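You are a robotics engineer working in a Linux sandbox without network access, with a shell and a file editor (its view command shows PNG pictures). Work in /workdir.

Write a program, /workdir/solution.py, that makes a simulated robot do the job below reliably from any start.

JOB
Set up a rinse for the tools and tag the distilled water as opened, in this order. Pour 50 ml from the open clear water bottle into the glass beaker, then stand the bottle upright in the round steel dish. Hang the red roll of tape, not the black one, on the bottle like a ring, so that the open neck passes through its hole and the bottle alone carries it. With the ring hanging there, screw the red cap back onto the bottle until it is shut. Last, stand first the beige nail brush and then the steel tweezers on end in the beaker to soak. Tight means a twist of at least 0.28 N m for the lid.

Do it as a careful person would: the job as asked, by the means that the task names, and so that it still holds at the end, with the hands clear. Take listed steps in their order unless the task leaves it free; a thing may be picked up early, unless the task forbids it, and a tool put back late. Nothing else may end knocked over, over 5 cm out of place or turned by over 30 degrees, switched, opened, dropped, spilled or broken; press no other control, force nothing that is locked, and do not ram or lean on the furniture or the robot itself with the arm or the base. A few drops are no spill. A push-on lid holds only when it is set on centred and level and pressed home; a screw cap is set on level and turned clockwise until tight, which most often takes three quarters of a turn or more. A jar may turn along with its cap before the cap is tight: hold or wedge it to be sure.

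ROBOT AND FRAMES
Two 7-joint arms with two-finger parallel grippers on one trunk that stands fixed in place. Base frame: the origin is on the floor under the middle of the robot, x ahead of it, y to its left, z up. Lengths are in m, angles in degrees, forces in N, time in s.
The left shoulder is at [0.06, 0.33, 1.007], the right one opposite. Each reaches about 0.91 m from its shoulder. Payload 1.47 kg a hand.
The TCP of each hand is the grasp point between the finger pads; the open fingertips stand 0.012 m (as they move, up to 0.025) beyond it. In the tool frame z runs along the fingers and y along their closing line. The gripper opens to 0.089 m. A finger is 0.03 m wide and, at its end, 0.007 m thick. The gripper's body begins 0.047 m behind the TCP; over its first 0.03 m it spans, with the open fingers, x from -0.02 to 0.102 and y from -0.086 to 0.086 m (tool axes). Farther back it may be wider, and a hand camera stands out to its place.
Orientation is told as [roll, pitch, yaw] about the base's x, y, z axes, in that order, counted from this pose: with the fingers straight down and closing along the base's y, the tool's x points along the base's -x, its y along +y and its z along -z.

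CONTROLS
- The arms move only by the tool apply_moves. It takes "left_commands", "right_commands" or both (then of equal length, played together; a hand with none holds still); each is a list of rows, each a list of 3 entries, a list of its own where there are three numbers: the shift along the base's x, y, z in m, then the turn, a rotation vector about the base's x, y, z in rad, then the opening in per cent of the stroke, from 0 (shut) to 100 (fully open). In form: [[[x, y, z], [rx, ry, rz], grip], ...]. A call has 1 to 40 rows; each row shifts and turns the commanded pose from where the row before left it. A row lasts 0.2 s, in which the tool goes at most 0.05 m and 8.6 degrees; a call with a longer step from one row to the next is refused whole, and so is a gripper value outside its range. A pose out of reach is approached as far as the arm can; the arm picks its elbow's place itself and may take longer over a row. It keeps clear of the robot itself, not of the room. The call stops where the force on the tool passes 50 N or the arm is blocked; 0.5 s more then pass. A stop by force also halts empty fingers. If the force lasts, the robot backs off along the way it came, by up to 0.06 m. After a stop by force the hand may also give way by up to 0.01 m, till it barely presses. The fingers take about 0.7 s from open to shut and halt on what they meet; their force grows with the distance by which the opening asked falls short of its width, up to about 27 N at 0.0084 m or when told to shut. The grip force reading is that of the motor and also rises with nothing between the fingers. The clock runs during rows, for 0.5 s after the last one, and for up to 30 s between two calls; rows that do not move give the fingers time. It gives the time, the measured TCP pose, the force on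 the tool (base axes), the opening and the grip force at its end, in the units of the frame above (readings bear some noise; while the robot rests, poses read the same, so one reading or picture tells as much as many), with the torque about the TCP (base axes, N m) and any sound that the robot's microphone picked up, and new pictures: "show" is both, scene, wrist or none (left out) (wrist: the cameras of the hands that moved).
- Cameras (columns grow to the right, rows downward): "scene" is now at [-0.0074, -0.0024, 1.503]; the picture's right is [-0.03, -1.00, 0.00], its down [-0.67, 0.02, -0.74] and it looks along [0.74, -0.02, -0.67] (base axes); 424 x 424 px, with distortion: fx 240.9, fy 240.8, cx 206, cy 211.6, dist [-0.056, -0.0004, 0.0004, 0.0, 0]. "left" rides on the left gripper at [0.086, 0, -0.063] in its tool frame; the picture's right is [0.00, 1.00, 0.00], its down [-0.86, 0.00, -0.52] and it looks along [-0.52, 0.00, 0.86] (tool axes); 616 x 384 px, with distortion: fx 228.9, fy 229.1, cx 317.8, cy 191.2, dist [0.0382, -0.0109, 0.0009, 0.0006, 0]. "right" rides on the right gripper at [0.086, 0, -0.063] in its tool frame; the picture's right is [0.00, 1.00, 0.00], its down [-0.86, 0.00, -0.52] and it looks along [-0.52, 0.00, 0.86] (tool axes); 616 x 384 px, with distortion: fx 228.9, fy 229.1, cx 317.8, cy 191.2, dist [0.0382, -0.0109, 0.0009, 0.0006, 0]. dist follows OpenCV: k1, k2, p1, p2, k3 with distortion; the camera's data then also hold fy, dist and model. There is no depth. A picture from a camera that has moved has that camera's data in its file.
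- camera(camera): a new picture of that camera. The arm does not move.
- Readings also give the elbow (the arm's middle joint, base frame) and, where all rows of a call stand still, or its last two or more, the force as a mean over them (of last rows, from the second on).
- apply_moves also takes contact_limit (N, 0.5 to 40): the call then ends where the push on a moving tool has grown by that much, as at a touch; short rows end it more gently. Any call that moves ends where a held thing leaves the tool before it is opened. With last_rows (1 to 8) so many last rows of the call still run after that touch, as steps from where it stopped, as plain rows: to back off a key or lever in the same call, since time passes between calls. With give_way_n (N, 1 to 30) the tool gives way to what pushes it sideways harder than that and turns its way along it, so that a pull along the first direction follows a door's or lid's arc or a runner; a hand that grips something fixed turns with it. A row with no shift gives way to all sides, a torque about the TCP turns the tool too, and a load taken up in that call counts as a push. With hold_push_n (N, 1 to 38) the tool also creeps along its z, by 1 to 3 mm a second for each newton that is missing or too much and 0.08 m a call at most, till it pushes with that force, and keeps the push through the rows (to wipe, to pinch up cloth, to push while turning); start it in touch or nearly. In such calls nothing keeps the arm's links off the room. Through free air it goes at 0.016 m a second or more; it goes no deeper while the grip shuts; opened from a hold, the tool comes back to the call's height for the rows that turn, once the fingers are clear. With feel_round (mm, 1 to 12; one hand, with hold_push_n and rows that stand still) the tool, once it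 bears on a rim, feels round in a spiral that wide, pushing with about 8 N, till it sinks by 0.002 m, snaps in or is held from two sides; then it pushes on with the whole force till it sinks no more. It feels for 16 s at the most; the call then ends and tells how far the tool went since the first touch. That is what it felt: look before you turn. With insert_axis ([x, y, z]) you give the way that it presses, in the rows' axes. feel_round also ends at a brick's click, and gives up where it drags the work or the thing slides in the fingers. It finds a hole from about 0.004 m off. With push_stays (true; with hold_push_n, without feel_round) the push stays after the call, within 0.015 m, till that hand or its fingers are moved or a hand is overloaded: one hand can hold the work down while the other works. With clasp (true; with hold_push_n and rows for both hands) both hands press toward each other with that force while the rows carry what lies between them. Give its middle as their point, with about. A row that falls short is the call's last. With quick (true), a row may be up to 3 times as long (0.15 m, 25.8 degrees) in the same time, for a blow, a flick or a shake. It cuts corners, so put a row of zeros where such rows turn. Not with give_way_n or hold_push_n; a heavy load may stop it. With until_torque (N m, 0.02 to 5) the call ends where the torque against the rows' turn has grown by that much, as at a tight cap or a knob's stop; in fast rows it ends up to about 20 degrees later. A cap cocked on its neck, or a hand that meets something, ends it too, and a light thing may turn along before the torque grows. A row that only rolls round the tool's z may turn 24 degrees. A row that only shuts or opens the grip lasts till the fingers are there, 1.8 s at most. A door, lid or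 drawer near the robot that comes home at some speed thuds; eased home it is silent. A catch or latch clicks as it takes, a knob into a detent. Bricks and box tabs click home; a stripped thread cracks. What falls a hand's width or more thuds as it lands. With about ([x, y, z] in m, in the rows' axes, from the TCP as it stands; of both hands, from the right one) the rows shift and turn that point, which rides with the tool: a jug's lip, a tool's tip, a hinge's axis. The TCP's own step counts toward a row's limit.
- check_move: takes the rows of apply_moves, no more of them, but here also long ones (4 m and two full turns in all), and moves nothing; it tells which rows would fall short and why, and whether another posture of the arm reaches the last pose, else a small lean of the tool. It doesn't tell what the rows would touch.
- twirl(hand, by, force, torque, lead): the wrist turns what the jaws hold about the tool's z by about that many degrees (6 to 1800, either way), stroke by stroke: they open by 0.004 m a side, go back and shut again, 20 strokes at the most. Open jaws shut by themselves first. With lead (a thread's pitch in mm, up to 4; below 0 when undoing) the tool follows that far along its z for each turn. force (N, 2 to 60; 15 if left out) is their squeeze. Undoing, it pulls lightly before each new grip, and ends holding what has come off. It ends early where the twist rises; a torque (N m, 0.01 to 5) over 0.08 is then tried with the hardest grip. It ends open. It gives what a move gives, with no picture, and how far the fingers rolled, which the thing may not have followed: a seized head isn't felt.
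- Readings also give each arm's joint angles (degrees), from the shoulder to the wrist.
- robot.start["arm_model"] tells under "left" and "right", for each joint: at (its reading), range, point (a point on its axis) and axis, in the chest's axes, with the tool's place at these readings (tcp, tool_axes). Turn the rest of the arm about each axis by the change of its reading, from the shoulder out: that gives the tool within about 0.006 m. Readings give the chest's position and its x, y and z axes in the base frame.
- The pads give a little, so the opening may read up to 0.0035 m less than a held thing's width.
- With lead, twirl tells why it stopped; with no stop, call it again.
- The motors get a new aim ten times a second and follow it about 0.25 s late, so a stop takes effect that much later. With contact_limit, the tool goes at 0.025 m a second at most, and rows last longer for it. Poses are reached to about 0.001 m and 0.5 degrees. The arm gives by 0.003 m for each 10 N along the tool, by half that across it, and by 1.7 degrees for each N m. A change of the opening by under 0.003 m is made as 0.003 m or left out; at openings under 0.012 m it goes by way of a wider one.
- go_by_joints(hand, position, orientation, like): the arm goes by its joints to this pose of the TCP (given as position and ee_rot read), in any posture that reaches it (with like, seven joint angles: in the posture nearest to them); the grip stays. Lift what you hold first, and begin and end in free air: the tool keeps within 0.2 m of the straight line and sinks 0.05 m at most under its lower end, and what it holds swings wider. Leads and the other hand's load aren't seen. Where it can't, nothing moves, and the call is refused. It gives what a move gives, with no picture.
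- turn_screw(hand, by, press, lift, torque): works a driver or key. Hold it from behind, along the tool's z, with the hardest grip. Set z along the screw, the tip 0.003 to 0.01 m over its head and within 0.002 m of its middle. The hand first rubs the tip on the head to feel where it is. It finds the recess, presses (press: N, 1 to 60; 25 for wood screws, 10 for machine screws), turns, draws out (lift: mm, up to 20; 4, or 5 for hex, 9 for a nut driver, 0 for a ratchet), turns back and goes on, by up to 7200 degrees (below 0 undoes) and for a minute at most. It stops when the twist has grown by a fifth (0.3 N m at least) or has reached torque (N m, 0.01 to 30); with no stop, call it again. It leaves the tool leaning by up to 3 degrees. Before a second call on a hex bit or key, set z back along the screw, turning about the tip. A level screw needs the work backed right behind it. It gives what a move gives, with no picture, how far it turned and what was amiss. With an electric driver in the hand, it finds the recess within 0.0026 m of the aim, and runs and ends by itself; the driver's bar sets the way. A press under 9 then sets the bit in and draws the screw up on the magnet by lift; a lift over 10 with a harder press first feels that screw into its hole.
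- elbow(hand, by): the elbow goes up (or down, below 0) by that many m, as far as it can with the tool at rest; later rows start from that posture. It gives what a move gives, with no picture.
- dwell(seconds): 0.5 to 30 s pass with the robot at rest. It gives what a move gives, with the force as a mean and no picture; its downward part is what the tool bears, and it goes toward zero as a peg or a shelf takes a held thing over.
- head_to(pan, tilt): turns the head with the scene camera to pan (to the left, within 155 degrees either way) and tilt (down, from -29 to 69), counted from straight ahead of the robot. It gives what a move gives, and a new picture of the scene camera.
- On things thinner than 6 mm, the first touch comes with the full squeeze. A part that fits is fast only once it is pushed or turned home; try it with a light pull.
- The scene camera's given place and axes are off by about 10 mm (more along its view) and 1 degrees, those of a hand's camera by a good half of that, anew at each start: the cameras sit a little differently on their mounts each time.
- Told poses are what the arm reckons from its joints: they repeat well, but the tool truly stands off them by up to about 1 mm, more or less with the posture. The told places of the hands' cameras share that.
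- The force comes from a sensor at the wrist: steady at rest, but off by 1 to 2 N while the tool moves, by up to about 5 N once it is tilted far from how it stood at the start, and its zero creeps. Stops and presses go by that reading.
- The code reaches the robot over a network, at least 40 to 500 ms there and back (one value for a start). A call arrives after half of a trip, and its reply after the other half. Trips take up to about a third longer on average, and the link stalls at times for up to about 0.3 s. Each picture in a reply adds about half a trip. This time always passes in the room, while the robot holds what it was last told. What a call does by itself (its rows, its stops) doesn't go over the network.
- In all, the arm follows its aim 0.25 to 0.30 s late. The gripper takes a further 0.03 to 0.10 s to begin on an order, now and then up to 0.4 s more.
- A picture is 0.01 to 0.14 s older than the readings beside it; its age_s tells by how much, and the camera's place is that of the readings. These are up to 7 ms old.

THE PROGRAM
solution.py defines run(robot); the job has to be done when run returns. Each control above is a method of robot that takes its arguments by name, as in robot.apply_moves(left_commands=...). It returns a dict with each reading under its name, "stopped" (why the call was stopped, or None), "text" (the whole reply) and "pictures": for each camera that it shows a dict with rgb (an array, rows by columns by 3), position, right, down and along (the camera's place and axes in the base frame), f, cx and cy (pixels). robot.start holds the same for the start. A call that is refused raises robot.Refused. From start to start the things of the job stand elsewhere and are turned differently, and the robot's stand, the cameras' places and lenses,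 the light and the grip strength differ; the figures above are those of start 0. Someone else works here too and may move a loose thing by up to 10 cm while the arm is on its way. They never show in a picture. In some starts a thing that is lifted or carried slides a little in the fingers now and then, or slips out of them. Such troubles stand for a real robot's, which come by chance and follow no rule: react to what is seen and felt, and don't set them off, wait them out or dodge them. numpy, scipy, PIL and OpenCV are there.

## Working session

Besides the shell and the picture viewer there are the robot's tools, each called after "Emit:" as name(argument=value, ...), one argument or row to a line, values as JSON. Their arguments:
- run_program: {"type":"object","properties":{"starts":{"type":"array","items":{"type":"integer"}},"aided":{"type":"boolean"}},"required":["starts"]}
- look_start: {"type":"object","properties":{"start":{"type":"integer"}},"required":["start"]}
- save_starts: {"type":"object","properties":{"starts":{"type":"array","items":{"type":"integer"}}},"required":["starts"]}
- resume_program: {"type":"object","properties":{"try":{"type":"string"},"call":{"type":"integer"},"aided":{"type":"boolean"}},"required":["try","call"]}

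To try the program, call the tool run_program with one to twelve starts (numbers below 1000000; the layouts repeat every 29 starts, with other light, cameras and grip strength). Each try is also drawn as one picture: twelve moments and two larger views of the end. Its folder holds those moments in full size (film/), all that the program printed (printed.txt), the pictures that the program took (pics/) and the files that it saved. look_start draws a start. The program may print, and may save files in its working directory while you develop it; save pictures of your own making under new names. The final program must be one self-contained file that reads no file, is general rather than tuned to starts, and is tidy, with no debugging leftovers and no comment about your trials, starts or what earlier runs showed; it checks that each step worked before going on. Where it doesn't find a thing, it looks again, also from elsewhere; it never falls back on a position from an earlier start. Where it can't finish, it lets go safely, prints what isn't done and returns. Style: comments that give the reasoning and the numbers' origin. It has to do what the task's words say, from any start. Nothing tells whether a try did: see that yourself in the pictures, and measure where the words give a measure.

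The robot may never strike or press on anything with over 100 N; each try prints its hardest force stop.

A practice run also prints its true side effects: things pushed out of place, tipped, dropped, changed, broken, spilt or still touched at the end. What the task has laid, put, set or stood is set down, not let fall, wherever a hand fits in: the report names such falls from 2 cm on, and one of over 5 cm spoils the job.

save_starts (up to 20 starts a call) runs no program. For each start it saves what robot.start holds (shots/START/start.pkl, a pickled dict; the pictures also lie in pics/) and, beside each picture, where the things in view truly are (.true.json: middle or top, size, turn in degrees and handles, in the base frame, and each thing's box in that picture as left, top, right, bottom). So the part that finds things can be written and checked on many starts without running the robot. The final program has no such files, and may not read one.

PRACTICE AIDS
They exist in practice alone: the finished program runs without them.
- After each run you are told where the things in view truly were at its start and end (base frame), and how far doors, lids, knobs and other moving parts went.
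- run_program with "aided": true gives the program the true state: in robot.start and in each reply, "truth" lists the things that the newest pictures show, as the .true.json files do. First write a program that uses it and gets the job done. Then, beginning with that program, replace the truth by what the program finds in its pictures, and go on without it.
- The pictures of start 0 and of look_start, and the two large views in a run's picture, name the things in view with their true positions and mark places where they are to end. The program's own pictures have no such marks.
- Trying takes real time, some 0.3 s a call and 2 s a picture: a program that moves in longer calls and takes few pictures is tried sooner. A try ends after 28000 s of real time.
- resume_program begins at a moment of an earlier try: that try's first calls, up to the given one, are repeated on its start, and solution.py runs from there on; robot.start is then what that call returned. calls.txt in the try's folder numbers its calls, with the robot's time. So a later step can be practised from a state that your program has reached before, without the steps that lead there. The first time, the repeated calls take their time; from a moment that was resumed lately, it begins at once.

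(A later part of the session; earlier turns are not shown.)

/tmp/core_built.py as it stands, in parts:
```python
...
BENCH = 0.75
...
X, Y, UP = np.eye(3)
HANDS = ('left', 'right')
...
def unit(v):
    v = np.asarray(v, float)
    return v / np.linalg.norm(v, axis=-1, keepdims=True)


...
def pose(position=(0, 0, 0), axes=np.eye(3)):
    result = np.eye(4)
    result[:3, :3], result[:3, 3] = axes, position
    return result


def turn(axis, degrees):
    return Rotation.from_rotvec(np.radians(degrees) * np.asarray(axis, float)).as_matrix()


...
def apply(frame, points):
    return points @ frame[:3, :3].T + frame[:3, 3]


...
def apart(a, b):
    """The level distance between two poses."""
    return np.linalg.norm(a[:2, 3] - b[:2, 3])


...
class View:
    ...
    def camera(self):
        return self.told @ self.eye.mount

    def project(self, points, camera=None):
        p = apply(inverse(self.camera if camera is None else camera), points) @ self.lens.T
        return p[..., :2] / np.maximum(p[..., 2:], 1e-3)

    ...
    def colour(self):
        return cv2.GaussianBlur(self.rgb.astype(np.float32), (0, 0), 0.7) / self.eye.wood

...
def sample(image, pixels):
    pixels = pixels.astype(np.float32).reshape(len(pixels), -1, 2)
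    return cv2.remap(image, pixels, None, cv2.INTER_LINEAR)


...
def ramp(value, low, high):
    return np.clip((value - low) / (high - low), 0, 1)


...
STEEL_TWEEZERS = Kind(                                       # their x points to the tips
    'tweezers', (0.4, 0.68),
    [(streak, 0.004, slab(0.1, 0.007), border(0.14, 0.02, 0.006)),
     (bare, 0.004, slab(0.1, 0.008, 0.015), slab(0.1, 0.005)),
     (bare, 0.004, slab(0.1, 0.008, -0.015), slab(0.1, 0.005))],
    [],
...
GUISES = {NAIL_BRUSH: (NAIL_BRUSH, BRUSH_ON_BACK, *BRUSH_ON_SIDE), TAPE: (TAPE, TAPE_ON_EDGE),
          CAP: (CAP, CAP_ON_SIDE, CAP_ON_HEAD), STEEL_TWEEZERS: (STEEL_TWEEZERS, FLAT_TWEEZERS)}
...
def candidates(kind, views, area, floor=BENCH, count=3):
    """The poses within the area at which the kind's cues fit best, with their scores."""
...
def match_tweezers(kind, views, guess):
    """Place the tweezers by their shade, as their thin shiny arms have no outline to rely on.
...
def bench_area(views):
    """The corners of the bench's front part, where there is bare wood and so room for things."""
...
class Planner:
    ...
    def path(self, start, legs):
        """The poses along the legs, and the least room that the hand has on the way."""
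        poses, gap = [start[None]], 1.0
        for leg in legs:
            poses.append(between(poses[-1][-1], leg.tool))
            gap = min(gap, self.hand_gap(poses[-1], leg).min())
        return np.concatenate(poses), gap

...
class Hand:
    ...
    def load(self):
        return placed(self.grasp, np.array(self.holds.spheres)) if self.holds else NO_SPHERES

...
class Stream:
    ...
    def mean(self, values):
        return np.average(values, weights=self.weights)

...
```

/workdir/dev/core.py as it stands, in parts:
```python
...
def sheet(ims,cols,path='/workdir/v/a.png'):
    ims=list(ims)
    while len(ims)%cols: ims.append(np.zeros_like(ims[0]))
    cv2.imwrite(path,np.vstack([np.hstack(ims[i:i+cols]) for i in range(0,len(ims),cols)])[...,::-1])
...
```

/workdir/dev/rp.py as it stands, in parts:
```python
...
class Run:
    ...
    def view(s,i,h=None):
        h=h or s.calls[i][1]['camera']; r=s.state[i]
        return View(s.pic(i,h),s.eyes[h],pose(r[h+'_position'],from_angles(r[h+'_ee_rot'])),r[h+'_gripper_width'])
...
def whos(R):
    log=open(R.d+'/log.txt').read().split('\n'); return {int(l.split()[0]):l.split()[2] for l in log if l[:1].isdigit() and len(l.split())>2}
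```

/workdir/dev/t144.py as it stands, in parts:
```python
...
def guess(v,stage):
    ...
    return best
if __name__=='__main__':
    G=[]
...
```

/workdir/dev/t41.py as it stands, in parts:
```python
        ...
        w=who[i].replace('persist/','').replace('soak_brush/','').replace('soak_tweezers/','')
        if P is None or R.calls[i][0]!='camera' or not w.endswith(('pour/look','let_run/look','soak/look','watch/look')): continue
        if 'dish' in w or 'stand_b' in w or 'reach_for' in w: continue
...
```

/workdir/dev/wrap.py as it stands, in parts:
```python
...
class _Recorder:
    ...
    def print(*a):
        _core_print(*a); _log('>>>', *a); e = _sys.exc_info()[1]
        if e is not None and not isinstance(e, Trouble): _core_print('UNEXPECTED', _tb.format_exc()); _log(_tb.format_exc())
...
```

View /workdir/v/a.png

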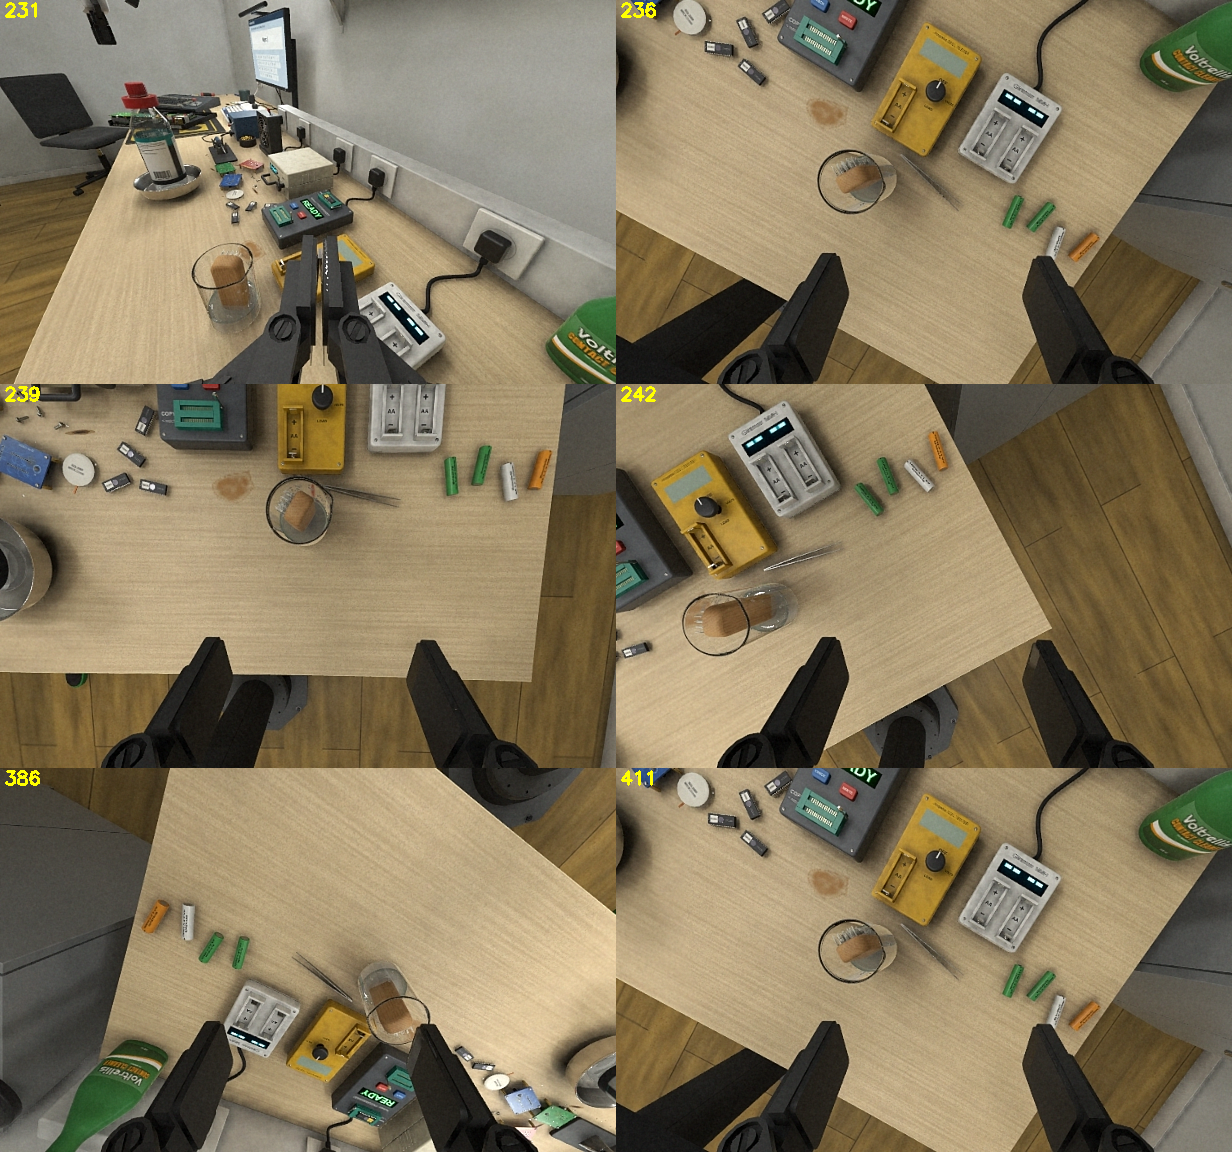

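```bash
cd /workdir; sed -n '/^class Cell/,$p' src/e_hand.py
```

```text
class Cell:
    """Both hands, and where the things were last seen."""

    def __init__(self, robot):
        self.robot, self.readings = robot, dict(robot.start)
        self.hands = self.left, self.right = [Hand(self, name) for name in HANDS]
        self.places = {}         # of the things that stand on their own
        self.lost = {}           # where a missing thing was last
        self.guises = {}         # how those look that were found again
        self.delivered = set()   # the things that have been let go of where they belong
        self.blocked = []        # the grasps on whose way the fingers met something
        self.area, self.overview = REACH, []
        self.whim = 0.0          # a random cost of up to this much keeps a new try from repeating the last
        self.chance = np.random.default_rng(0)

    def call(self, control, **arguments):
        try:
            reply = getattr(self.robot, control)(**arguments)
        except self.robot.Refused as refusal:
            raise Refusal(f'{control} was refused: {refusal}') from refusal
        self.readings.update(reply)
        return reply

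    def other(self, hand):
        return self.right if hand is self.left else self.left

    def guise(self, kind):
        return self.guises.get(kind, kind)

    def lose(self, kind, place):
        self.places.pop(kind, None)
        self.lost[kind] = place[:3, 3]

    def slipped(self, hand):
        """Note where a hand's load has gone, and end the step."""
        kind, place, hand.holds = hand.holds, hand.thing, None
        if kind is BOTTLE and lean(place) < 15:
            # It has slid straight down. Fingers that have caught its neck lower it to the bench.
            self.places[kind] = pose([*place[:2, 3], BENCH])
            if hand.width > MOUTH_R:
                hand.touch(at_height(hand.tool, BENCH + SHOULDER_H), step=0.004)
            hand.way_out = [backed(hand.tool, 0.1, 0.03)]
        else:
            self.lose(kind, place)
        raise Slipped(f'the {kind.name} slipped out of the fingers')

    # Moving

    def planner(self, hand):
        columns = {kind: np.array([[*apply(place, x * X)[:2], radius, place[2, 3] + height]
                                   for x, radius, height in kind.columns])
                   for kind, place in self.places.items()}
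        other = self.other(hand)
        return Planner(hand.arm, np.vstack([other.spheres, placed(other.tool, other.load)]),
                       columns, self.area[0], NO_SPHERES if hand.holds is BOTTLE else hand.load)

    def go(self, hand, options, purpose):
        """Move to the first pose of the best option that can be carried through; return it."""
        hand.back_out()
        planner = self.planner(hand)
        rated = planner.shortlist([replace(option, cost=option.cost + self.chance.uniform(0, self.whim))
                                   for option in options])
        for swings in range(1 if hand.holds is BOTTLE else 5):
            ways = sorted(planner.by_rows(hand.tool, hand.posture, rated), key=lambda way: way.cost)
            way = next((way for way in ways[:12]
                        if hand.can_reach(way.via + [leg.tool for leg in way.option.legs])), None)
            # An open bottle is never swung, and nothing else is while the rows do well enough.
            if hand.holds is not BOTTLE and (not way or way.cost > rated[0][0] + 1.3 + 2 * swings):
                better = sorted((other for other in planner.by_joints(hand.tool, hand.posture, rated)
                                 if not way or other.cost < way.cost), key=lambda way: way.cost)
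                if any(self.swing(hand, planner, other.posture) for other in better[:12]):
                    continue
            if way:
                entry, pace = way.option.legs[0], dict(step=0.03, degrees=6) if hand.holds else {}
                hand.move(*way.via, entry.tool, opening=0 if hand.holds else entry.width, **pace)
                return way.option
        raise NoWay(f'the {hand.name} hand has no free way {purpose}')

    def swing(self, hand, planner, posture):
        """Change the arm's posture, up in free air. Returns whether there was a route to try."""
        leg = hand.leg(planner.gate(hand.tool))
        poses, gap = planner.path(hand.tool, [leg])
        (cost,), (start,) = planner.follow([poses], hand.posture[None], planner.link_gap(hand.posture))
        rises = np.isfinite(cost + tightness(gap, planner.hand_gap(poses[:1], leg)[0]))
        route = planner.joint_route(start if rises else hand.posture, posture, leg)
        if route is None:
            return False
        if rises and len(poses) > 2:
            hand.move(leg.tool)
        for q in route:
            tool = hand.arm.forward(q[None])[0][0]
            try:
                reply = hand.command('go_by_joints', hand=hand.name, position=tool[:3, 3].tolist(),
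                                     orientation=to_angles(tool[:3, :3]).tolist(),
                                     like=np.degrees(q).tolist())
            except Refusal:
                break
            if reply['stopped']:
                raise Trouble(f'the {hand.name} arm was stopped: {reply["stopped"]}')
        return True

    def park(self, hand):
        """Take a hand up and out to its own side, where it is in nobody's way."""
        side = 1 if hand is self.left else -1
        if hand.tool[1, 3] * side > 0.4 and hand.tool[2, 3] > 1.05 and not hand.way_out:
            return
        options = [Option([hand.leg(pose([x, side * y, z], axes))])
                   for x, y, z in ((0.46, 0.48, 1.12), (0.56, 0.44, 1.1))
                   for axes in [turn(UP, side * a) @ hand.tool[:3, :3] for a in (-30, 0, 30, 60)]
                   + [from_angles([0, 0, side * a]) for a in (0, 50) if hand.holds is not BOTTLE]]
        self.go(hand, options, 'to its side')

    # Seeing

    def survey(self):
        """Look the bench over, calibrate the cameras on it, and find what can be found."""
        views = [hand.view(self.readings) for hand in self.hands]
        for stop in range(4):
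            rows = [rows_through([hand.tool, pose(position, from_angles(angles))], STROKE)
                    for hand in self.hands for position, angles in [SURVEY[hand.name][stop]]]
            length = max(map(len, rows)) + 2                   # two still rows, for sharp pictures
            left, right = (r + [[[0, 0, 0], [0, 0, 0], 100]] * (length - len(r)) for r in rows)
            reply = self.call('apply_moves', left_commands=left, right_commands=right, show='wrist')
            views += [hand.view(reply) for hand in self.hands]
        if calibrate(views) < 200:
            raise Trouble('the pictures share too few points to calibrate the cameras')
        learn_wood(views)
        self.overview = views[2:]
        self.area = bench_area(self.overview)
        for kind in KINDS:
            place = find(kind, [self.clear_view(view, kind) for view in self.overview], self.area)
            if place is not None:
                self.places[kind] = place

    def clear_view(self, view, kind=None):
        """The view without the loads, the other arm and, if another kind is sought, the bottle.

        Its red collar could pass for the cap, and its water's edge for the beaker's rim.
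        """
        bodies = [placed(hand.tool, hand.load) for hand in self.hands if hand.holds]
        if view not in self.overview:
            bodies += [sphere[None] for hand in self.hands if hand.eye is not view.eye
                       for sphere in hand.spheres]
        if kind not in (None, BOTTLE) and BOTTLE in self.places:
            ends = np.array([[0, 0, 0.04, BOTTLE_R], [0, 0, 0.215, 0.036]])
            bodies.append(placed(self.places[BOTTLE], ends))
        return view.without(bodies)

    def watch(self, hand, point, distances=(0.28, 0.36, 0.45, 0.55), steep=1.0):
        """Bring a hand's camera to face a point, and look. `steep` favours views from above."""
        planner, options = self.planner(hand), []
        for yaw, pitch, distance in product(range(0, 360, 30), (-14, 5, 25), distances):
            axes = from_angles([0, pitch, yaw])          # the camera then looks 45 to 84 degrees down
            along = axes @ [-0.52, 0, 0.86]
            eye = point - distance * along
            options.append(Option([Leg(pose(eye - axes @ CAMERA_AT, axes), STROKE)],
                                  4 * distance + steep * (1 + along[2]) + planner.blindness(eye, point)))
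        self.go(hand, options, 'to look')
        return hand.look()

    def where(self, kind):
        """A thing's place. If it is not known, look for it from one place after another."""
        if kind in self.places:
            return self.places[kind]
        (front, right), (_, left) = self.area
        spots = [np.array([front + 0.15, y, BENCH]) for y in np.linspace(right + 0.12, left - 0.12, 6)]
        if kind in self.lost:
            last = np.r_[self.lost[kind][:2], BENCH]
            spots = [last] + sorted(spots, key=lambda spot: np.linalg.norm(spot - last))
        views, found = [], []
        floor = BENCH + DISH_FLOOR * (kind is BOTTLE and kind in self.delivered)
        while spots and not any(clearness > 1.7 for clearness, _, _ in found):
            spot, free = spots.pop(0), [hand for hand in self.hands if not hand.holds]
            hand = min(free, key=lambda hand: np.linalg.norm(hand.arm.points[0] - spot))
            try:
                self.park(self.other(hand))
                # Until the bottle is found, the hand has to stay above wherever it may be.
                high = BOTTLE not in self.places and self.right.holds is not BOTTLE
                view = self.watch(hand, spot, (0.5, 0.6) if high else (0.34, 0.42, 0.5, 0.6),
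                                  4 * kind.steep)
            except Trouble:
                continue
            views.append(self.clear_view(view, kind))
            # Only from above is it plain which way up a thing lies.
            new = [(merit / np.prod(guise.least) * (steepness ** 4 if kind in GUISES else 1), place, guise)
                   for guise in GUISES.get(kind, [kind])
                   for merit, place in finds(guise, views[-2:], self.area, floor)
                   for steepness in [unit(view.camera[:3, 3] - place[:3, 3])[2]]]
            if new and not found:                 # if that was doubtful, the next look goes straight at it
                spots.insert(0, max(new, key=lambda f: f[0])[1][:3, 3])
            found += new
        if not found:
            raise Trouble(f'found no {kind.name} anywhere')
        _, self.places[kind], self.guises[kind] = max(found, key=lambda f: f[0])
        return self.places[kind]

    def confirm(self, kind, view, trust=1.0):
        """Bring a thing's place up to date; if it is far off, the plan that led here is void.

        `trust` is the view's share in the new place, as a slanting view may be 5 mm off.
        """
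        before, guise = self.places[kind], self.guise(kind)
        place = track(guise, [self.clear_view(view, kind)], before)
        if place is None:
            self.lose(kind, before)
            raise Trouble(f'lost sight of the {kind.name}')
        if guise.long and guise.outlines and not guise.lopsided and place[:3, 0] @ before[:3, 0] < 0:
            place = place @ pose(axes=turn(UP, 180))                       # its ends look alike
        if apart(place, before) > MOVED or (guise.long and place[:3, 0] @ before[:3, 0] < 0.98):
            self.places[kind] = place
            raise Trouble(f'the {kind.name} had been moved')
        self.places[kind] = shifted(place, (1 - trust) * difference(place, before)[0])
        return self.places[kind]

    def glimpse(self, kind, view):
        """A piece of a thing's outline tells only that it is still there, and a very short one nothing."""
        seen = sight(self.clear_view(view, kind), kind.outlines[0], self.places[kind], 0)
        if seen and seen[-1][1] >= seen[-1][2]:
            self.confirm(kind, view, trust=0)

    def glance(self, view):
        """Notice if an obstacle near the hand has been moved, before the hand can hit it.

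        The view was not chosen to show it, so only a clear sighting counts.
        """
        for kind in (BOTTLE, BEAKER, DISH, BLACK_TAPE):
            if kind in self.places and apart(self.places[kind], view.tool) < 0.35:
                before = self.places[kind]
                place = track(kind, [self.clear_view(view, kind)], before, doubt=2)
                if place is not None and apart(place, before) > MOVED:
                    self.places[kind] = place
                    raise Trouble(f'the {kind.name} had been moved')

    def verify(self, kind, hand, place, seen, failure, from_here=True):
        """Look at a thing that has been let go of: from where the hand is, then from above."""
        if from_here and seen(hand.look()):
            return
        for distances in ((0.2, 0.26), (0.32, 0.4)):
            if seen(self.watch(hand, place[:3, 3], distances, 10 * kind.steep)):
                return
        self.delivered.discard(kind)
        self.lose(kind, place)
        raise Trouble(failure)

    # Taking things

    def reach_for(self, hand, kind, *how):
        """Close in on a thing. If it is hemmed in, first set it down somewhere with more room."""
        try:
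            self.close_in(hand, kind, *how)
        except NoWay:
            self.close_in(hand, kind, rough_grasps(kind, self.guise(kind)))
            self.lift(hand, kind)
            self.put_down(hand)
            self.close_in(hand, kind, *how)

    def close_in(self, hand, kind, grasps, then=lambda tool: []):
        """Put the open fingers round a thing, looking on the way.

        `grasps` are (cost, the tool's pose in the thing's axes); `then` gives legs that have to be
        possible afterwards.
        """
        place, grip = self.where(kind), GRIPS[kind]
        self.park(self.other(hand))
        corner = place[:2, 3] - 0.1
        wood = bench_map(self.overview, bare, BENCH, np.array([corner, corner + 0.2]))[0]
        options = []
        for cost, grasp in grasps:
            tool = place @ grasp
            tips = placed(tool, finger_spheres(grip.opening))
            tips = tips[(tips[:, 2] < BENCH + CLUTTER) & (tips[:, 0] > self.area[0, 0] + 0.005)]
            if len(tips):                         # the fingertips should come down on bare wood
                cost += 1 - sample(wood, (tips[:, :2] - corner) / CELL).mean()
            cost += 1.5 * sum(apart(tool, other) < 0.015 and abs(tool[:3, 1] @ other[:3, 1]) > 0.85
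                              for other in self.blocked)
            legs = [Leg(backed(tool, *stage), grip.opening, near=(kind,))
                    for stage in (*grip.stages, (0, 0))]
            legs[0].near = ()
            options.append(Option(legs + then(tool), cost, grasp))
        grasp = self.go(hand, options, f'to the {kind.name}').note
        hand.way_out = [hand.tool]
        for stage in (*grip.stages[1:], None):
            view = hand.look()
            tool = self.confirm(kind, view) @ grasp
            self.glance(view)
            if stage:
                hand.move(backed(tool, *stage), step=0.03)
        if hand.touch(tool, force=4, step=0.005) > 0.004:
            self.blocked.append(tool)
            raise Trouble(f'the fingers met something on their way to the {kind.name}')

    def lift(self, hand, kind):
        """Take the thing that lies between the fingers, and raise it."""
        try:
            hand.seize(kind)
        except Trouble:
            if kind in GUISES:                    # it may lie otherwise than it seemed to
                self.lose(kind, self.places[kind])
            raise
        place = self.places.pop(kind)
        hand.holds, hand.grasp = kind, inverse(hand.tool) @ place
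        hand.way_out = [shifted(hand.tool, GRIPS[kind].lift * UP)]
        hand.back_out()
        try:
            hand.look()
        except Loose:
            if kind is BOTTLE:                    # it must not be carried any farther
                self.lower(hand, hand.carrying(place), place[2, 3])
            raise

    def take(self, hand, kind, grasps):
        if hand.holds is not kind:
            self.reach_for(hand, kind, grasps)
            self.lift(hand, kind)

    def set_upright(self, hand, kind):
        """A round thing that has toppled is tipped over until it stands.

        On its side the cap does not show which end is which. If it comes to lie on its head, two
        more turns the same way set it up.
        """
        onward = np.zeros(3)
        for _ in range(5):
            if hand.holds is not kind:
                self.where(kind)
            if self.guise(kind) is kind:
                return
            onward = self.tip(hand, kind, onward * self.guise(kind).long)
        raise Trouble(f'the {kind.name} could not be set upright')

    def tip(self, hand, kind, onward):
        """Set a thing down again on its next side, not tipping it against `onward`. Returns which way."""
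        guise = self.guise(kind)
        if hand.holds is not kind:
            self.take(hand, kind, [(cost, grasp) for cost, grasp in tipping_grasps(kind, guise)
                                   if (self.places[kind] @ grasp)[:3, 2] @ onward >= 0])
        tipped = turn(unit(np.cross(UP, inverse(hand.grasp)[:3, 2])), 85)      # gravity does the rest
        body = guise.body @ tipped.T
        self.put_down(hand, pose([*-body[:, :2].mean(0), -body[:, 2].min()], tipped))
        if kind in self.places:
            self.lose(kind, self.places[kind])
        return -hand.tool[:3, 2] * [1, 1, 0]

    def free_spots(self, hand):
        """The best places for a hand's load: bare wood, away from the other things, and near."""
        wood = cv2.blur(bench_map(self.overview, bare, BENCH, self.area)[0], (5, 5)) > 0.5
        room = cv2.distanceTransform(np.pad(wood, 1).astype(np.uint8), cv2.DIST_L2, 5) * CELL
        spots = []
        for row, column in 15 * np.argwhere(room[::15, ::15] > 0.6 * hand.holds.radius):
            spot = pose([*(self.area[0] + CELL * np.array([column, row])), BENCH])
            # The hand that takes it up again needs room too; it comes from a little to the right.
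            wrist = shifted(spot, -0.15 * heading(bearing(spot[:3, 3] - hand.arm.points[0]) + 25))
            gap = min((apart(point, place) - kind.radius for kind, place in self.places.items()
                       for point in ([spot, wrist] if kind in (BOTTLE, BEAKER) else [spot])), default=1)
            cramped = max(hand.holds.radius + 0.02 - room[row, column], 0)
            far = max(apart(spot, pose(hand.arm.points[0])) - 0.55, 0)
            cost = 50 * cramped + 10 * (max(0.2 - gap, 0) + far) + 2 * apart(spot, hand.tool)
            spots.append((cost, spot))
        return sorted(spots, key=lambda spot: spot[0])[:12]

    def put_down(self, hand, lying=np.eye(4)):
        """Set the load down on the bench, turned by `lying`; the tweezers with their tips away."""
        kind, grip, options = hand.holds, GRIPS[hand.holds], []
        with suppress(NoWay):
            self.park(self.other(hand))
        for cost, spot in self.free_spots(hand):
            outward = bearing(spot[:3, 3] - hand.arm.points[0])
            for yaw in ((-25, 0, 25, 180) if kind.long else range(0, 360, 30)):
                tool, again = (hand.carrying(spot @ pose(axes=turn(UP, outward + yaw)) @ how)
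                               for how in (lying, np.eye(4)))
                legs = [hand.leg(shifted(tool, grip.lift * UP)), hand.leg(tool, (kind,))]
                legs += [Leg(backed(p, *grip.stages[0]), grip.opening, near=(kind,))
                         for p in (tool, again)]
                options.append(Option(legs, cost + 2 * (kind is STEEL_TWEEZERS and yaw == 180), tool))
        self.lower(hand, self.go(hand, options, f'to put the {kind.name} down').note)

    def lower(self, hand, tool, floor=BENCH):
        """Let the load down until it rests, which it should with the tool in this pose; let go of it."""
        kind, grip = hand.holds, GRIPS[hand.holds]
        hand.way_out = [hand.tool]
        hand.move(shifted(tool, 0.055 * UP), step=0.025)
        early = hand.touch(shifted(tool, -0.008 * UP), step=0.004) > 0.022
        if early and kind is BOTTLE:
            raise Trouble('the bottle met something on its way down')
        self.places[kind] = at_height(hand.thing, floor)
        if early:                                 # it hangs lower than it seemed to, and may topple
            self.lose(kind, self.places[kind])
        hand.way_out = [backed(hand.tool, *grip.stages[0])]
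        hand.release(grip.opening)
        hand.back_out()
```

```bash
cd /workdir/dev; cat t145.py; cat t146.py; cat t147.py; cat core.py; sed -n '/^class View/,/^def sample/p' ../src/b_camera.py
```

```text
from t144 import *
G=pickle.load(open('/tmp/twg.pkl','rb')); out=[]
def shademap(kind,view,guess):
    u, v = np.meshgrid(np.arange(-100, 101), np.arange(-40, 41))
    points = apply(guess, np.stack([u, v, np.full(u.shape, 4)], -1) / 1000)
    pixels = view.project(points)
    shade = cv2.GaussianBlur(sample(getattr(view, kind.shading[0]), pixels), (0, 0), 1)
    around = cv2.morphologyEx(shade, cv2.MORPH_CLOSE, np.ones((25, 1)))
    on_wood = ramp(around / max(np.median(around[30:-30]), 0.05), 0.6, 0.8)
    w=cv2.erode(sample(view.clear, pixels), np.ones((5, 5)))
    return (w>0)*on_wood * np.clip((around - shade) / (abs(around) + 0.05), 0, 0.7)
for d,g in zip(D,G):
    if (d[0][4:],d[1]) in (('start259',271),('start302',186),('start331',185),('start334',177),('start345',194),('start345',196),('start346',196),('start349',207),('start349',209),('start351',214)):
        v=mk(d); u,w=np.meshgrid(np.arange(-100,101,.5),np.arange(-40,41,.5)); px=v.project(apply(g,np.stack([u,w,np.full(u.shape,4)],-1)/1000))
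        rgb=cv2.remap(v.rgb,px.astype(np.float32),None,cv2.INTER_CUBIC); m=cv2.resize((shademap(STEEL_TWEEZERS,v,g)*360).clip(0,255).astype(np.uint8),rgb.shape[1::-1])
        im=np.hstack([rgb,np.dstack([m]*3)]); cv2.putText(im,f'{d[0]} {d[1]}',(2,12),0,.4,(255,255,0)); out.append(im)
sheet(out,2)
from rp import *
# shade maps of all candidates in the survey views and the approach views
def shademap(kind,views,guess):
    u, v = np.meshgrid(np.arange(-110, 111), np.arange(-50, 51))
    points = apply(guess, np.stack([u, v, np.full(u.shape, 4)], -1) / 1000)
    total, weights = np.zeros((2, *u.shape), np.float32)
    for view in views:
        pixels = view.project(points)
        shade = cv2.GaussianBlur(sample(getattr(view, kind.shading[0]), pixels), (0, 0), 1)
        around = cv2.morphologyEx(shade, cv2.MORPH_CLOSE, np.ones((25, 1)))
        on_wood = ramp(around / max(np.median(around[40:-40]), 0.05), 0.6, 0.8)
        weight = (cv2.erode(sample(view.clear, pixels), np.ones((5, 5))) / np.linalg.norm(view.camera[:3, 3] - guess[:3, 3]) ** 4)
        total += weight * on_wood * np.clip((around - shade) / (abs(around) + 0.05), 0, 0.7)
        weights += weight
    return total/(weights+1e-6)
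M=[]
for d in sorted(glob.glob('/workdir/runs/0[23]*')):
    n=int(d.split('/')[-1][:3])
    if n not in (20,21,25,29,30,31) or not os.path.exists(d+'/calls.pkl'): continue
    R=Run(d); W=whos(R); V=[R.view(i,h) for i in range(1,5) for h in HANDS]; area=bench_area(V)
    C=[(sc,g,*match_tweezers(STEEL_TWEEZERS,V,g)) for sc,g in candidates(STEEL_TWEEZERS,V,area,count=5)]
    b=max(C,key=lambda c:c[0]*c[3])
    for c in C:
        if c[0]>0.35: M.append((d[-12:],'survey',apart(c[2],b[2])<0.02,c[0],c[3],shademap(STEEL_TWEEZERS,V,c[1])))
    for i in [i for i,w in W.items() if 'soak_tweezers' in w and w.endswith('close_in/look')][:2]:
        v=R.view(i); p,s=match_tweezers(STEEL_TWEEZERS,[v],b[2]); M.append((d[-12:],i,True,1,s,shademap(STEEL_TWEEZERS,[v],b[2])))
        if i==min(i for i,w in W.items() if 'soak_tweezers' in w and w.endswith('close_in/look')):
            for sc,g in candidates(STEEL_TWEEZERS,[v],b[2][:2,3]+[[-0.13],[0.13]]):
                p2,s2=match_tweezers(STEEL_TWEEZERS,[v],g)
                if sc>0.35 and apart(p2,b[2])>0.04: M.append((d[-12:],-i,False,sc,s2,shademap(STEEL_TWEEZERS,[v],g)))
pickle.dump(M,open('/tmp/twm.pkl','wb')); print(len(M))
from core import *
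M=pickle.load(open('/tmp/twm.pkl','rb'))
_,darkness,width=STEEL_TWEEZERS.shading; st=[-56,-28,0,28,56]
def corr(m,L,Wd):
    along,across=np.meshgrid(np.arange(-L,L+1),np.arange(-Wd,Wd+1))
    sp=(np.interp(along,[-65,*st,64],[0,*darkness,0])*np.exp(-0.5*(across/np.interp(along,st,width))**2)).astype(np.float32)
    best=[]
    for a in [*range(-10,11),*range(170,191)]:
        t=cv2.warpAffine(m,cv2.getRotationMatrix2D((110,50),a,1),m.shape[::-1])[50-Wd-20:50+Wd+21,110-L-25:110+L+26]
        best.append(cv2.matchTemplate(t,sp,cv2.TM_CCOEFF_NORMED).max())
    return max(best),max(best[:21])-max(best[21:])
for L,Wd in ((75,20),(72,14),(68,14),(68,11),(66,9)):
    R=[(corr(m[5].astype(np.float32),L,Wd),)+m[:5] for m in M]
    def show(n,sel,rev):
        x=sorted((r for r in R if sel(r)),key=lambda r:r[0][0],reverse=rev); print('  ',n,len(x),' '.join(f'{r[0][0]:.3f}({r[1][-3:]})' for r in x[:9]))
    print(L,Wd)
    show('survey true',lambda r:r[2]=='survey' and r[3],False); show('close true',lambda r:r[2]!='survey' and r[3],False); show('false',lambda r:not r[3],True)
    print('   flip margin',np.sort([abs(r[0][1]) for r in R if r[3]])[:8].round(3).tolist())
import glob,os,sys,pickle,time,json
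_src=''.join(open(f).read() for f in sorted(glob.glob('/workdir/src/*.py')))
open(f'/tmp/cb{os.getpid()}','w').write(_src); os.replace(f'/tmp/cb{os.getpid()}','/tmp/core_built.py')
sys.path.insert(0,'/tmp')
from core_built import *
import core_built as C
np.set_printoptions(precision=2,suppress=True,linewidth=180)
def tr(rep):
    t=rep['truth']
    return t['things'] if isinstance(t,dict) else t
def mkviews(L,eyes=None):
    eyes=eyes or {h:Eye() for h in HANDS}
    return [View(r['pictures'][h],eyes[h],pose(r[h+'_position'],from_angles(r[h+'_ee_rot'])),r[h+'_gripper_width']) for r in L for h in HANDS],eyes
def survey_views(f):
    L=pickle.load(open(f,'rb')); V,eyes=mkviews(L); cal=pickle.load(open('/workdir/dev/cal2.pkl','rb'))
    key=[k for k in cal if k.split('/')[-2]==f.split('/')[-2]][0]
    for h in HANDS: eyes[h].mount,eyes[h].wood=cal[key][h]
    return L,V
NAMES={BOTTLE:'distilled water bottle',BEAKER:'beaker',DISH:'parts dish',TAPE:'insulating tape',CAP:'lid',NAIL_BRUSH:'nail brush',STEEL_TWEEZERS:'tweezers'}
def overlay(v,kind,p,size=260,pad=1.5,label=''):
    B=np.vstack([apply(p,o.body) for o in kind.outlines])
    uv=np.clip(v.project(B[apply(inverse(v.camera),B)[:,2]>0.015]),0,v.size)
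    if not len(uv) or np.ptp(uv,axis=0).max()<3: return np.zeros((size,size,3),np.uint8)
    c=(uv.min(0)+uv.max(0))/2; r=np.ptp(uv,axis=0).max()/2*pad; s=size/(2*r)
    M=np.array([[s,0,size/2-s*c[0]],[0,s,size/2-s*c[1]]]); im=cv2.warpAffine(v.rgb,M,(size,size),flags=cv2.INTER_CUBIC)
    for o in kind.outlines:
        for q in np.clip(silhouette(v,apply(p,o.body))[1],-999,1999): cv2.circle(im,tuple(((q@M[:,:2].T+M[:,2])*16).astype(int)),12,(0,255,0),-1,cv2.LINE_AA,4)
    cv2.putText(im,label,(2,12),0,0.4,(255,255,0)); return im
def sheet(ims,cols,path='/workdir/v/a.png'):
    ims=list(ims)
    while len(ims)%cols: ims.append(np.zeros_like(ims[0]))
    cv2.imwrite(path,np.vstack([np.hstack(ims[i:i+cols]) for i in range(0,len(ims),cols)])[...,::-1])
def true_pose(T,k,near=None):
    tt=[t for t in T if t['name']==NAMES[k] and (k is not TAPE or t['size'][0]>0.058)]
    if not tt: return None
    t=tt[0]; return pose([*t.get('centre',t.get('top'))[:2],BENCH],turn(UP,t['yaw']))
class View:
    """One undistorted picture of a hand camera, with the tool's pose when it was taken."""

    def __init__(self, picture, eye, tool, width):
        self.eye, self.tool, self.width = eye, tool, width
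        self.lens = np.array([[picture['f'], 0, picture['cx']],
                              [0, picture['fy'], picture['cy']], [0, 0, 1.0]])
        # Its told place is up to 2 mm at odds with the TCP's, so it is reckoned from that instead.
        self.told = pose(apply(tool, CAMERA_AT),
                         np.column_stack([picture[k] for k in ('right', 'down', 'along')]))
        self.size = picture['rgb'].shape[1::-1]
        maps = cv2.initUndistortRectifyMap(self.lens, np.array(picture['dist'], float), None,
                                           self.lens, self.size, cv2.CV_32FC1)
        self.rgb = cv2.remap(picture['rgb'], *maps, cv2.INTER_CUBIC, None, cv2.BORDER_REPLICATE)
        self.covered = cv2.remap(np.ones(self.size[::-1], np.float32), *maps, cv2.INTER_LINEAR)

    @property
    def camera(self):
        return self.told @ self.eye.mount

    def project(self, points, camera=None):
        p = apply(inverse(self.camera if camera is None else camera), points) @ self.lens.T
        return p[..., :2] / np.maximum(p[..., 2:], 1e-3)

    def rays(self, pixels):
        """Directions in the camera's own axes."""
        return np.c_[pixels, np.ones(len(pixels))] @ np.linalg.inv(self.lens).T

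    def without(self, bodies):
        """This view, less what the bodies cover. Each is the hull of spheres (x, y, z, radius)."""
        ball = np.vstack([np.roll(circle(1.08, count=12), k, 1) for k in range(3)])
        other = copy.copy(self)
        other.clear = self.clear.copy()
        for spheres in bodies:
            points = (spheres[:, None, :3] + (spheres[:, None, 3:] + 0.003) * ball).reshape(-1, 3)
            points = points[apply(inverse(self.camera), points)[:, 2] > 0.01]
            if len(points):
                cv2.fillConvexPoly(other.clear, cv2.convexHull(self.project(points).astype(np.int32)), 0)
        return other

    @cached_property
    def clear(self):
        """1 where the picture shows the room, 0 on the hand itself."""
        mask = self.covered.copy()
        tip, inner = tip_reach(self.width), self.width / 2
        plate = [[x, y, z] for x in (-0.016, 0.016) for y in (inner - 0.001, inner + 0.014)
                 for z in (tip - 0.002, tip - 0.05)]
        link = [[x, y, z] for x in (-0.012, 0.016)
                for y, z in ((inner - 0.004, tip - 0.045), (inner + 0.016, tip - 0.04),
                             (0.06 + 0.6 * inner, tip - 0.075), (inner - 0.004, tip - 0.07))]
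        body = [[x, y, z] for x in (0, 0.03) for y in (0, 0.05) for z in (-0.048, -0.058)]
        for part in (plate, link, body):
            for side in (1, -1):
                pixels = self.project(apply(self.tool, np.array(part) * [1, side, 1]))
                cv2.fillConvexPoly(mask, cv2.convexHull(pixels.astype(np.int32)), 0)
        return mask

    # Colours are divided by that of the bench, which cancels the camera's cast: bare wood then
    # has equal channels in light and in shadow.
    @cached_property
    def colour(self):
        return cv2.GaussianBlur(self.rgb.astype(np.float32), (0, 0), 0.7) / self.eye.wood

    @cached_property
    def grey(self):
        return self.colour.mean(2)

    @cached_property
    def redness(self):
        r, g = self.colour[..., 0], self.colour[..., 1]
        return (r - g) / (r + g + 0.1)

    @cached_property
    def yellowness(self):
        g, b = self.colour[..., 1], self.colour[..., 2]
        return (g - b) / (g + b + 0.1)

    @cached_property
    def red_level(self):
        """Unlike the ratio above this is linear, so a blurred edge stays in its place."""
        return self.colour[..., 0] - self.colour[..., 1]

    @cached_property
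    def warm_level(self):
        return self.colour[..., 0] - self.colour[..., 2]

    @cached_property
    def shade(self):
        """Lower than the wood's both where steel is dark and where it glints, white as it is."""
        return self.colour[..., 0] + self.warm_level

    @cached_property
    def warmth(self):
        """1 on wood and about 0.7 on steel, however bright either is."""
        return 1 + 2 * self.warm_level / (self.colour[..., 0] + self.colour[..., 2] + 0.1)

    @cached_property
    def thin_dark(self):
        """By what share a line of up to 9 px is darker than its surroundings."""
        around = cv2.morphologyEx(self.grey, cv2.MORPH_CLOSE,
                                  cv2.getStructuringElement(cv2.MORPH_ELLIPSE, (9, 9)))
        return (around - self.grey) / (around + 0.05)


def sample(image, pixels):
```

```bash
cd /workdir/dev; export OMP_NUM_THREADS=1 OPENBLAS_NUM_THREADS=1; cat > t150.py <<'E'
from rp import *
R=Run('032_start358'); O=[R.view(i,h) for i in range(1,5) for h in HANDS]; area=bench_area(O); print(area)
true=pose([.724,-.330,BENCH],turn(UP,-102)); out=[]
def shademap(kind,view,guess):
    u, v = np.meshgrid(np.arange(-100, 101), np.arange(-40, 41))
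    points = apply(guess, np.stack([u, v, np.full(u.shape, 4)], -1) / 1000)
    pixels = view.project(points)
    shade = cv2.GaussianBlur(sample(getattr(view, kind.shading[0]), pixels), (0, 0), 1)
    around = cv2.morphologyEx(shade, cv2.MORPH_CLOSE, np.ones((25, 1)))
    on_wood = ramp(around / max(np.median(around[30:-30]), 0.05), 0.6, 0.8)
    w=cv2.erode(sample(view.clear, pixels), np.ones((5, 5)))
    return (w>0)*on_wood * np.clip((around - shade) / (abs(around) + 0.05), 0, 0.7)
for i in (236,239,242,386,411):
    v=R.view(i)
    for k in GUISES[STEEL_TWEEZERS]:
        print(i,k.shading[0],[(round(float(sc),2),round(float(apart(g,true))*1000),round(float(match_tweezers(k,[v],g)[1]),3)) for sc,g in candidates(k,[v],area,count=5)],'at true',match_tweezers(k,[v],true)[1])
    u,w=np.meshgrid(np.arange(-100,101,.5),np.arange(-40,41,.5)); px=v.project(apply(true,np.stack([u,w,np.full(u.shape,4)],-1)/1000))
    rgb=cv2.remap(v.rgb,px.astype(np.float32),None,cv2.INTER_CUBIC); ms=[cv2.resize((shademap(k,v,true)*360).clip(0,255).astype(np.uint8),rgb.shape[1::-1]) for k in GUISES[STEEL_TWEEZERS]]
    out.append(np.hstack([rgb]+[np.dstack([m]*3) for m in ms]))
sheet(out,1)
E
python3 t150.py
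```

```text
[[ 0.45 -0.6 ]
 [ 0.81  0.66]]
236 shade [(0.58, 312, 0.45), (0.48, 130, 0.481), (0.46, 2, 0.679), (0.45, 132, 0.502), (0.42, 169, 0.477)] at true 0.6801650147689017
236 warmth [(0.84, 230, 0.0), (0.72, 85, 0.0), (0.62, 288, 0.0), (0.56, 320, 0.234), (0.56, 207, 0.068)] at true 0.6349638637743498
239 shade [(0.58, 4, 0.646), (0.54, 334, 0.392), (0.51, 460, 0.53), (0.49, 463, 0.397), (0.44, 292, 0.409)] at true 0.6650278191817435
239 warmth [(0.78, 223, 0.0), (0.76, 557, 0.0), (0.68, 89, 0.0), (0.64, 327, 0.303), (0.61, 538, 0.0)] at true 0.0
242 shade [(0.69, 7, 0.647), (0.64, 150, 0.012), (0.47, 302, 0.504), (0.46, 34, 0.662), (0.45, 128, 0.351)] at true 0.6482462255578292
242 warmth [(0.88, 252, 0.0), (0.68, 84, 0.0), (0.57, 205, 0.341), (0.51, 21, 0.636), (0.5, 213, 0.0)] at true 0.6337259066732306
386 shade [(0.76, 7, 0.657), (0.67, 466, 0.522), (0.58, 465, 0.449), (0.52, 131, 0.532), (0.51, 34, 0.663)] at true 0.6593053340911865
386 warmth [(1.02, 555, 0.0), (0.84, 377, 0.0), (0.73, 483, 0.0), (0.63, 433, 0.0), (0.58, 90, 0.0)] at true 0.41674780845642084
411 shade [(0.59, 310, 0.445), (0.52, 2, 0.671), (0.47, 130, 0.484), (0.46, 457, 0.33), (0.45, 350, 0.385)] at true 0.6700571963661596
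411 warmth [(0.84, 228, 0.0), (0.72, 86, 0.0), (0.62, 288, 0.0), (0.57, 318, 0.214), (0.53, 189, 0.0)] at true 0.6129136587444105
```

View /workdir/v/a.png

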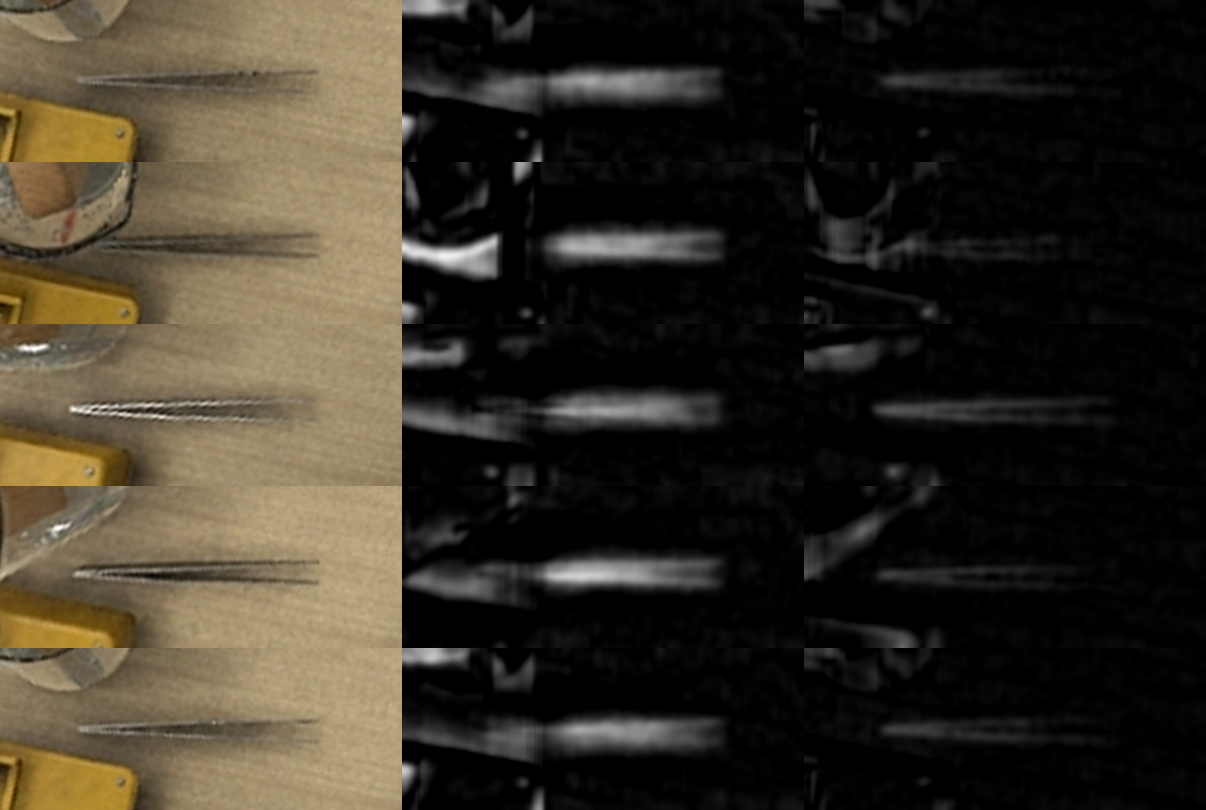

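```bash
cd /workdir/dev; export OMP_NUM_THREADS=1 OPENBLAS_NUM_THREADS=1; cat > t151.py <<'E'
from rp import *
# rectified colour patches (1 mm) of true and false tweezers, single views
def patch(view,guess):
    u, v = np.meshgrid(np.arange(-110, 111), np.arange(-50, 51))
    pixels = view.project(apply(guess, np.stack([u, v, np.full(u.shape, 4)], -1) / 1000))
    col=np.dstack([sample(np.ascontiguousarray(view.colour[...,c]),pixels) for c in range(3)])
    return col.astype(np.float16),(sample(view.clear,pixels)>0.99),np.linalg.norm(view.camera[:3,3]-guess[:3,3]),unit(view.camera[:3,3]-guess[:3,3])[2]
M=[]
part=int(sys.argv[1])
for d in sorted(glob.glob('/workdir/runs/0[23]*'))[part::2]:
    n=int(d.split('/')[-1][:3])
    if n not in (29,30,31,32) or not os.path.exists(d+'/calls.pkl'): continue
    R=Run(d); W=whos(R); V=[R.view(i,h) for i in range(1,5) for h in HANDS]; area=bench_area(V)
    C=[(sc,g,*match_tweezers(STEEL_TWEEZERS,V,g)) for sc,g in candidates(STEEL_TWEEZERS,V,area,count=4)]
    b=max(C,key=lambda c:c[0]*c[3])
    for v in V:
        for c in C:
            p=patch(v,c[2]); 
            if p[1][30:-30,35:-35].mean()>0.98 and p[2]<0.55: M.append((d[-12:],'survey',apart(c[2],b[2])<0.02,*p))
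    for i in [i for i,w in W.items() if 'soak_tweezers' in w and w.endswith('close_in/look')][:2]:
        v=R.view(i); p,s=match_tweezers(STEEL_TWEEZERS,[v],b[2])
        if s>0.7: M.append((d[-12:],i,True,*patch(v,p)))
    if '358' in d:
        true=pose([.724,-.330,BENCH],turn(UP,-102))
        for i in [i for i,w in W.items() if 'soak_tweezers' in w and w.endswith('watch/look')][:16]+[386,411]:
            v=R.view(i); p=patch(v,true)
            if p[1][30:-30,35:-35].mean()>0.98 and p[2]<0.55: M.append(('crowd',i,True,*p))
            for sc,g in candidates(STEEL_TWEEZERS,[v],area,count=3):
                if apart(g,true)>0.07: M.append((d[-12:],i,False,*patch(v,match_tweezers(STEEL_TWEEZERS,[v],g)[0])))
pickle.dump(M,open(f'/tmp/twp{part}.pkl','wb')); print(len(M))
E
(python3 t151.py 0 & python3 t151.py 1; wait)
```

```text
329
381
```

```bash
cd /workdir/dev; export OMP_NUM_THREADS=1 OPENBLAS_NUM_THREADS=1; cat > t152.py <<'E'
from core import *
M=pickle.load(open('/tmp/twp0.pkl','rb'))+pickle.load(open('/tmp/twp1.pkl','rb'))
def warm(col):
    col=col.astype(np.float32); return 1+2*(col[...,0]-col[...,2])/(col[...,0]+col[...,2]+0.1)
def valley(im,k):
    s=cv2.GaussianBlur(im,(0,0),sigmaX=2,sigmaY=0.5); a=cv2.morphologyEx(s,cv2.MORPH_CLOSE,np.ones((k,1))); return np.clip((a-s)/(abs(a)+.05),0,.3)
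if __name__=='__main__':
    T=[m for m in M if m[2] and m[0]!='crowd']; print(len(T),sum(not m[2] for m in M))
    rng=np.random.default_rng(0); out=[]
    for m in [T[i] for i in rng.choice(len(T),14,replace=False)]+[m for m in M if m[0]=='crowd'][:4]:
        rgb=(m[3].astype(np.float32)*[170,140,105]).clip(0,255).astype(np.uint8); v=valley(warm(m[3]),13)
        im=np.hstack([rgb[20:-20],np.dstack([(v[20:-20]*800).clip(0,255).astype(np.uint8)]*3)]); im=cv2.resize(im,None,fx=1.4,fy=1.4); cv2.putText(im,f'{m[0]} {m[1]} {m[5]:.2f} {m[6]:.2f}',(2,12),0,.4,(255,255,0)); out.append(im)
    mean=np.mean([valley(warm(m[3]),13) for m in T if m[1]!='survey' and m[5]>.15],0); im=np.dstack([(mean[20:-20]*800).clip(0,255).astype(np.uint8)]*3)
    mean2=np.mean([valley(warm(m[3]),13) for m in T if m[1]=='survey' and m[6]>.85],0); im2=np.dstack([(mean2[20:-20]*1600).clip(0,255).astype(np.uint8)]*3)
    out.append(cv2.resize(np.hstack([im,im2]),None,fx=1.4,fy=1.4))
    for a in (-64,-60,-56,-42,-28,-14,0,14,28,42,56,60): print(a,(mean[42:59,110+a]*100).round().astype(int))
    sheet(out,2)
E
python3 t152.py
```

```text
412 287
-64 [1 1 1 1 1 1 1 1 1 1 0 0 0 0 1 1 1]
-60 [1 1 1 1 1 1 1 1 1 1 1 1 1 0 0 1 1]
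-56 [0 0 1 1 2 3 3 4 5 5 5 3 2 1 0 0 1]
-42 [ 0  0  1  2  5  7 10 14 16 14 11  9  5  2  1  0  0]
-28 [ 0  1  2  4  6  8 11 16 17 13 10 10  8  4  1  1  0]
-14 [ 0  1  2  5  7  9 12 13 13 11 10 10  9  6  3  1  0]
0 [ 0  1  3  6  8 10 10  9  7  8  9  9  9  7  3  1  1]
14 [1 2 4 6 8 9 7 5 4 5 7 8 8 7 4 1 0]
28 [1 2 4 5 7 7 5 3 2 3 4 6 7 7 4 2 1]
42 [1 2 4 5 6 5 3 2 1 1 3 4 6 6 5 3 1]
56 [2 3 5 5 5 4 2 1 1 1 2 3 5 5 5 3 2]
60 [2 3 4 4 4 3 1 1 0 1 2 3 3 4 3 2 1]
```

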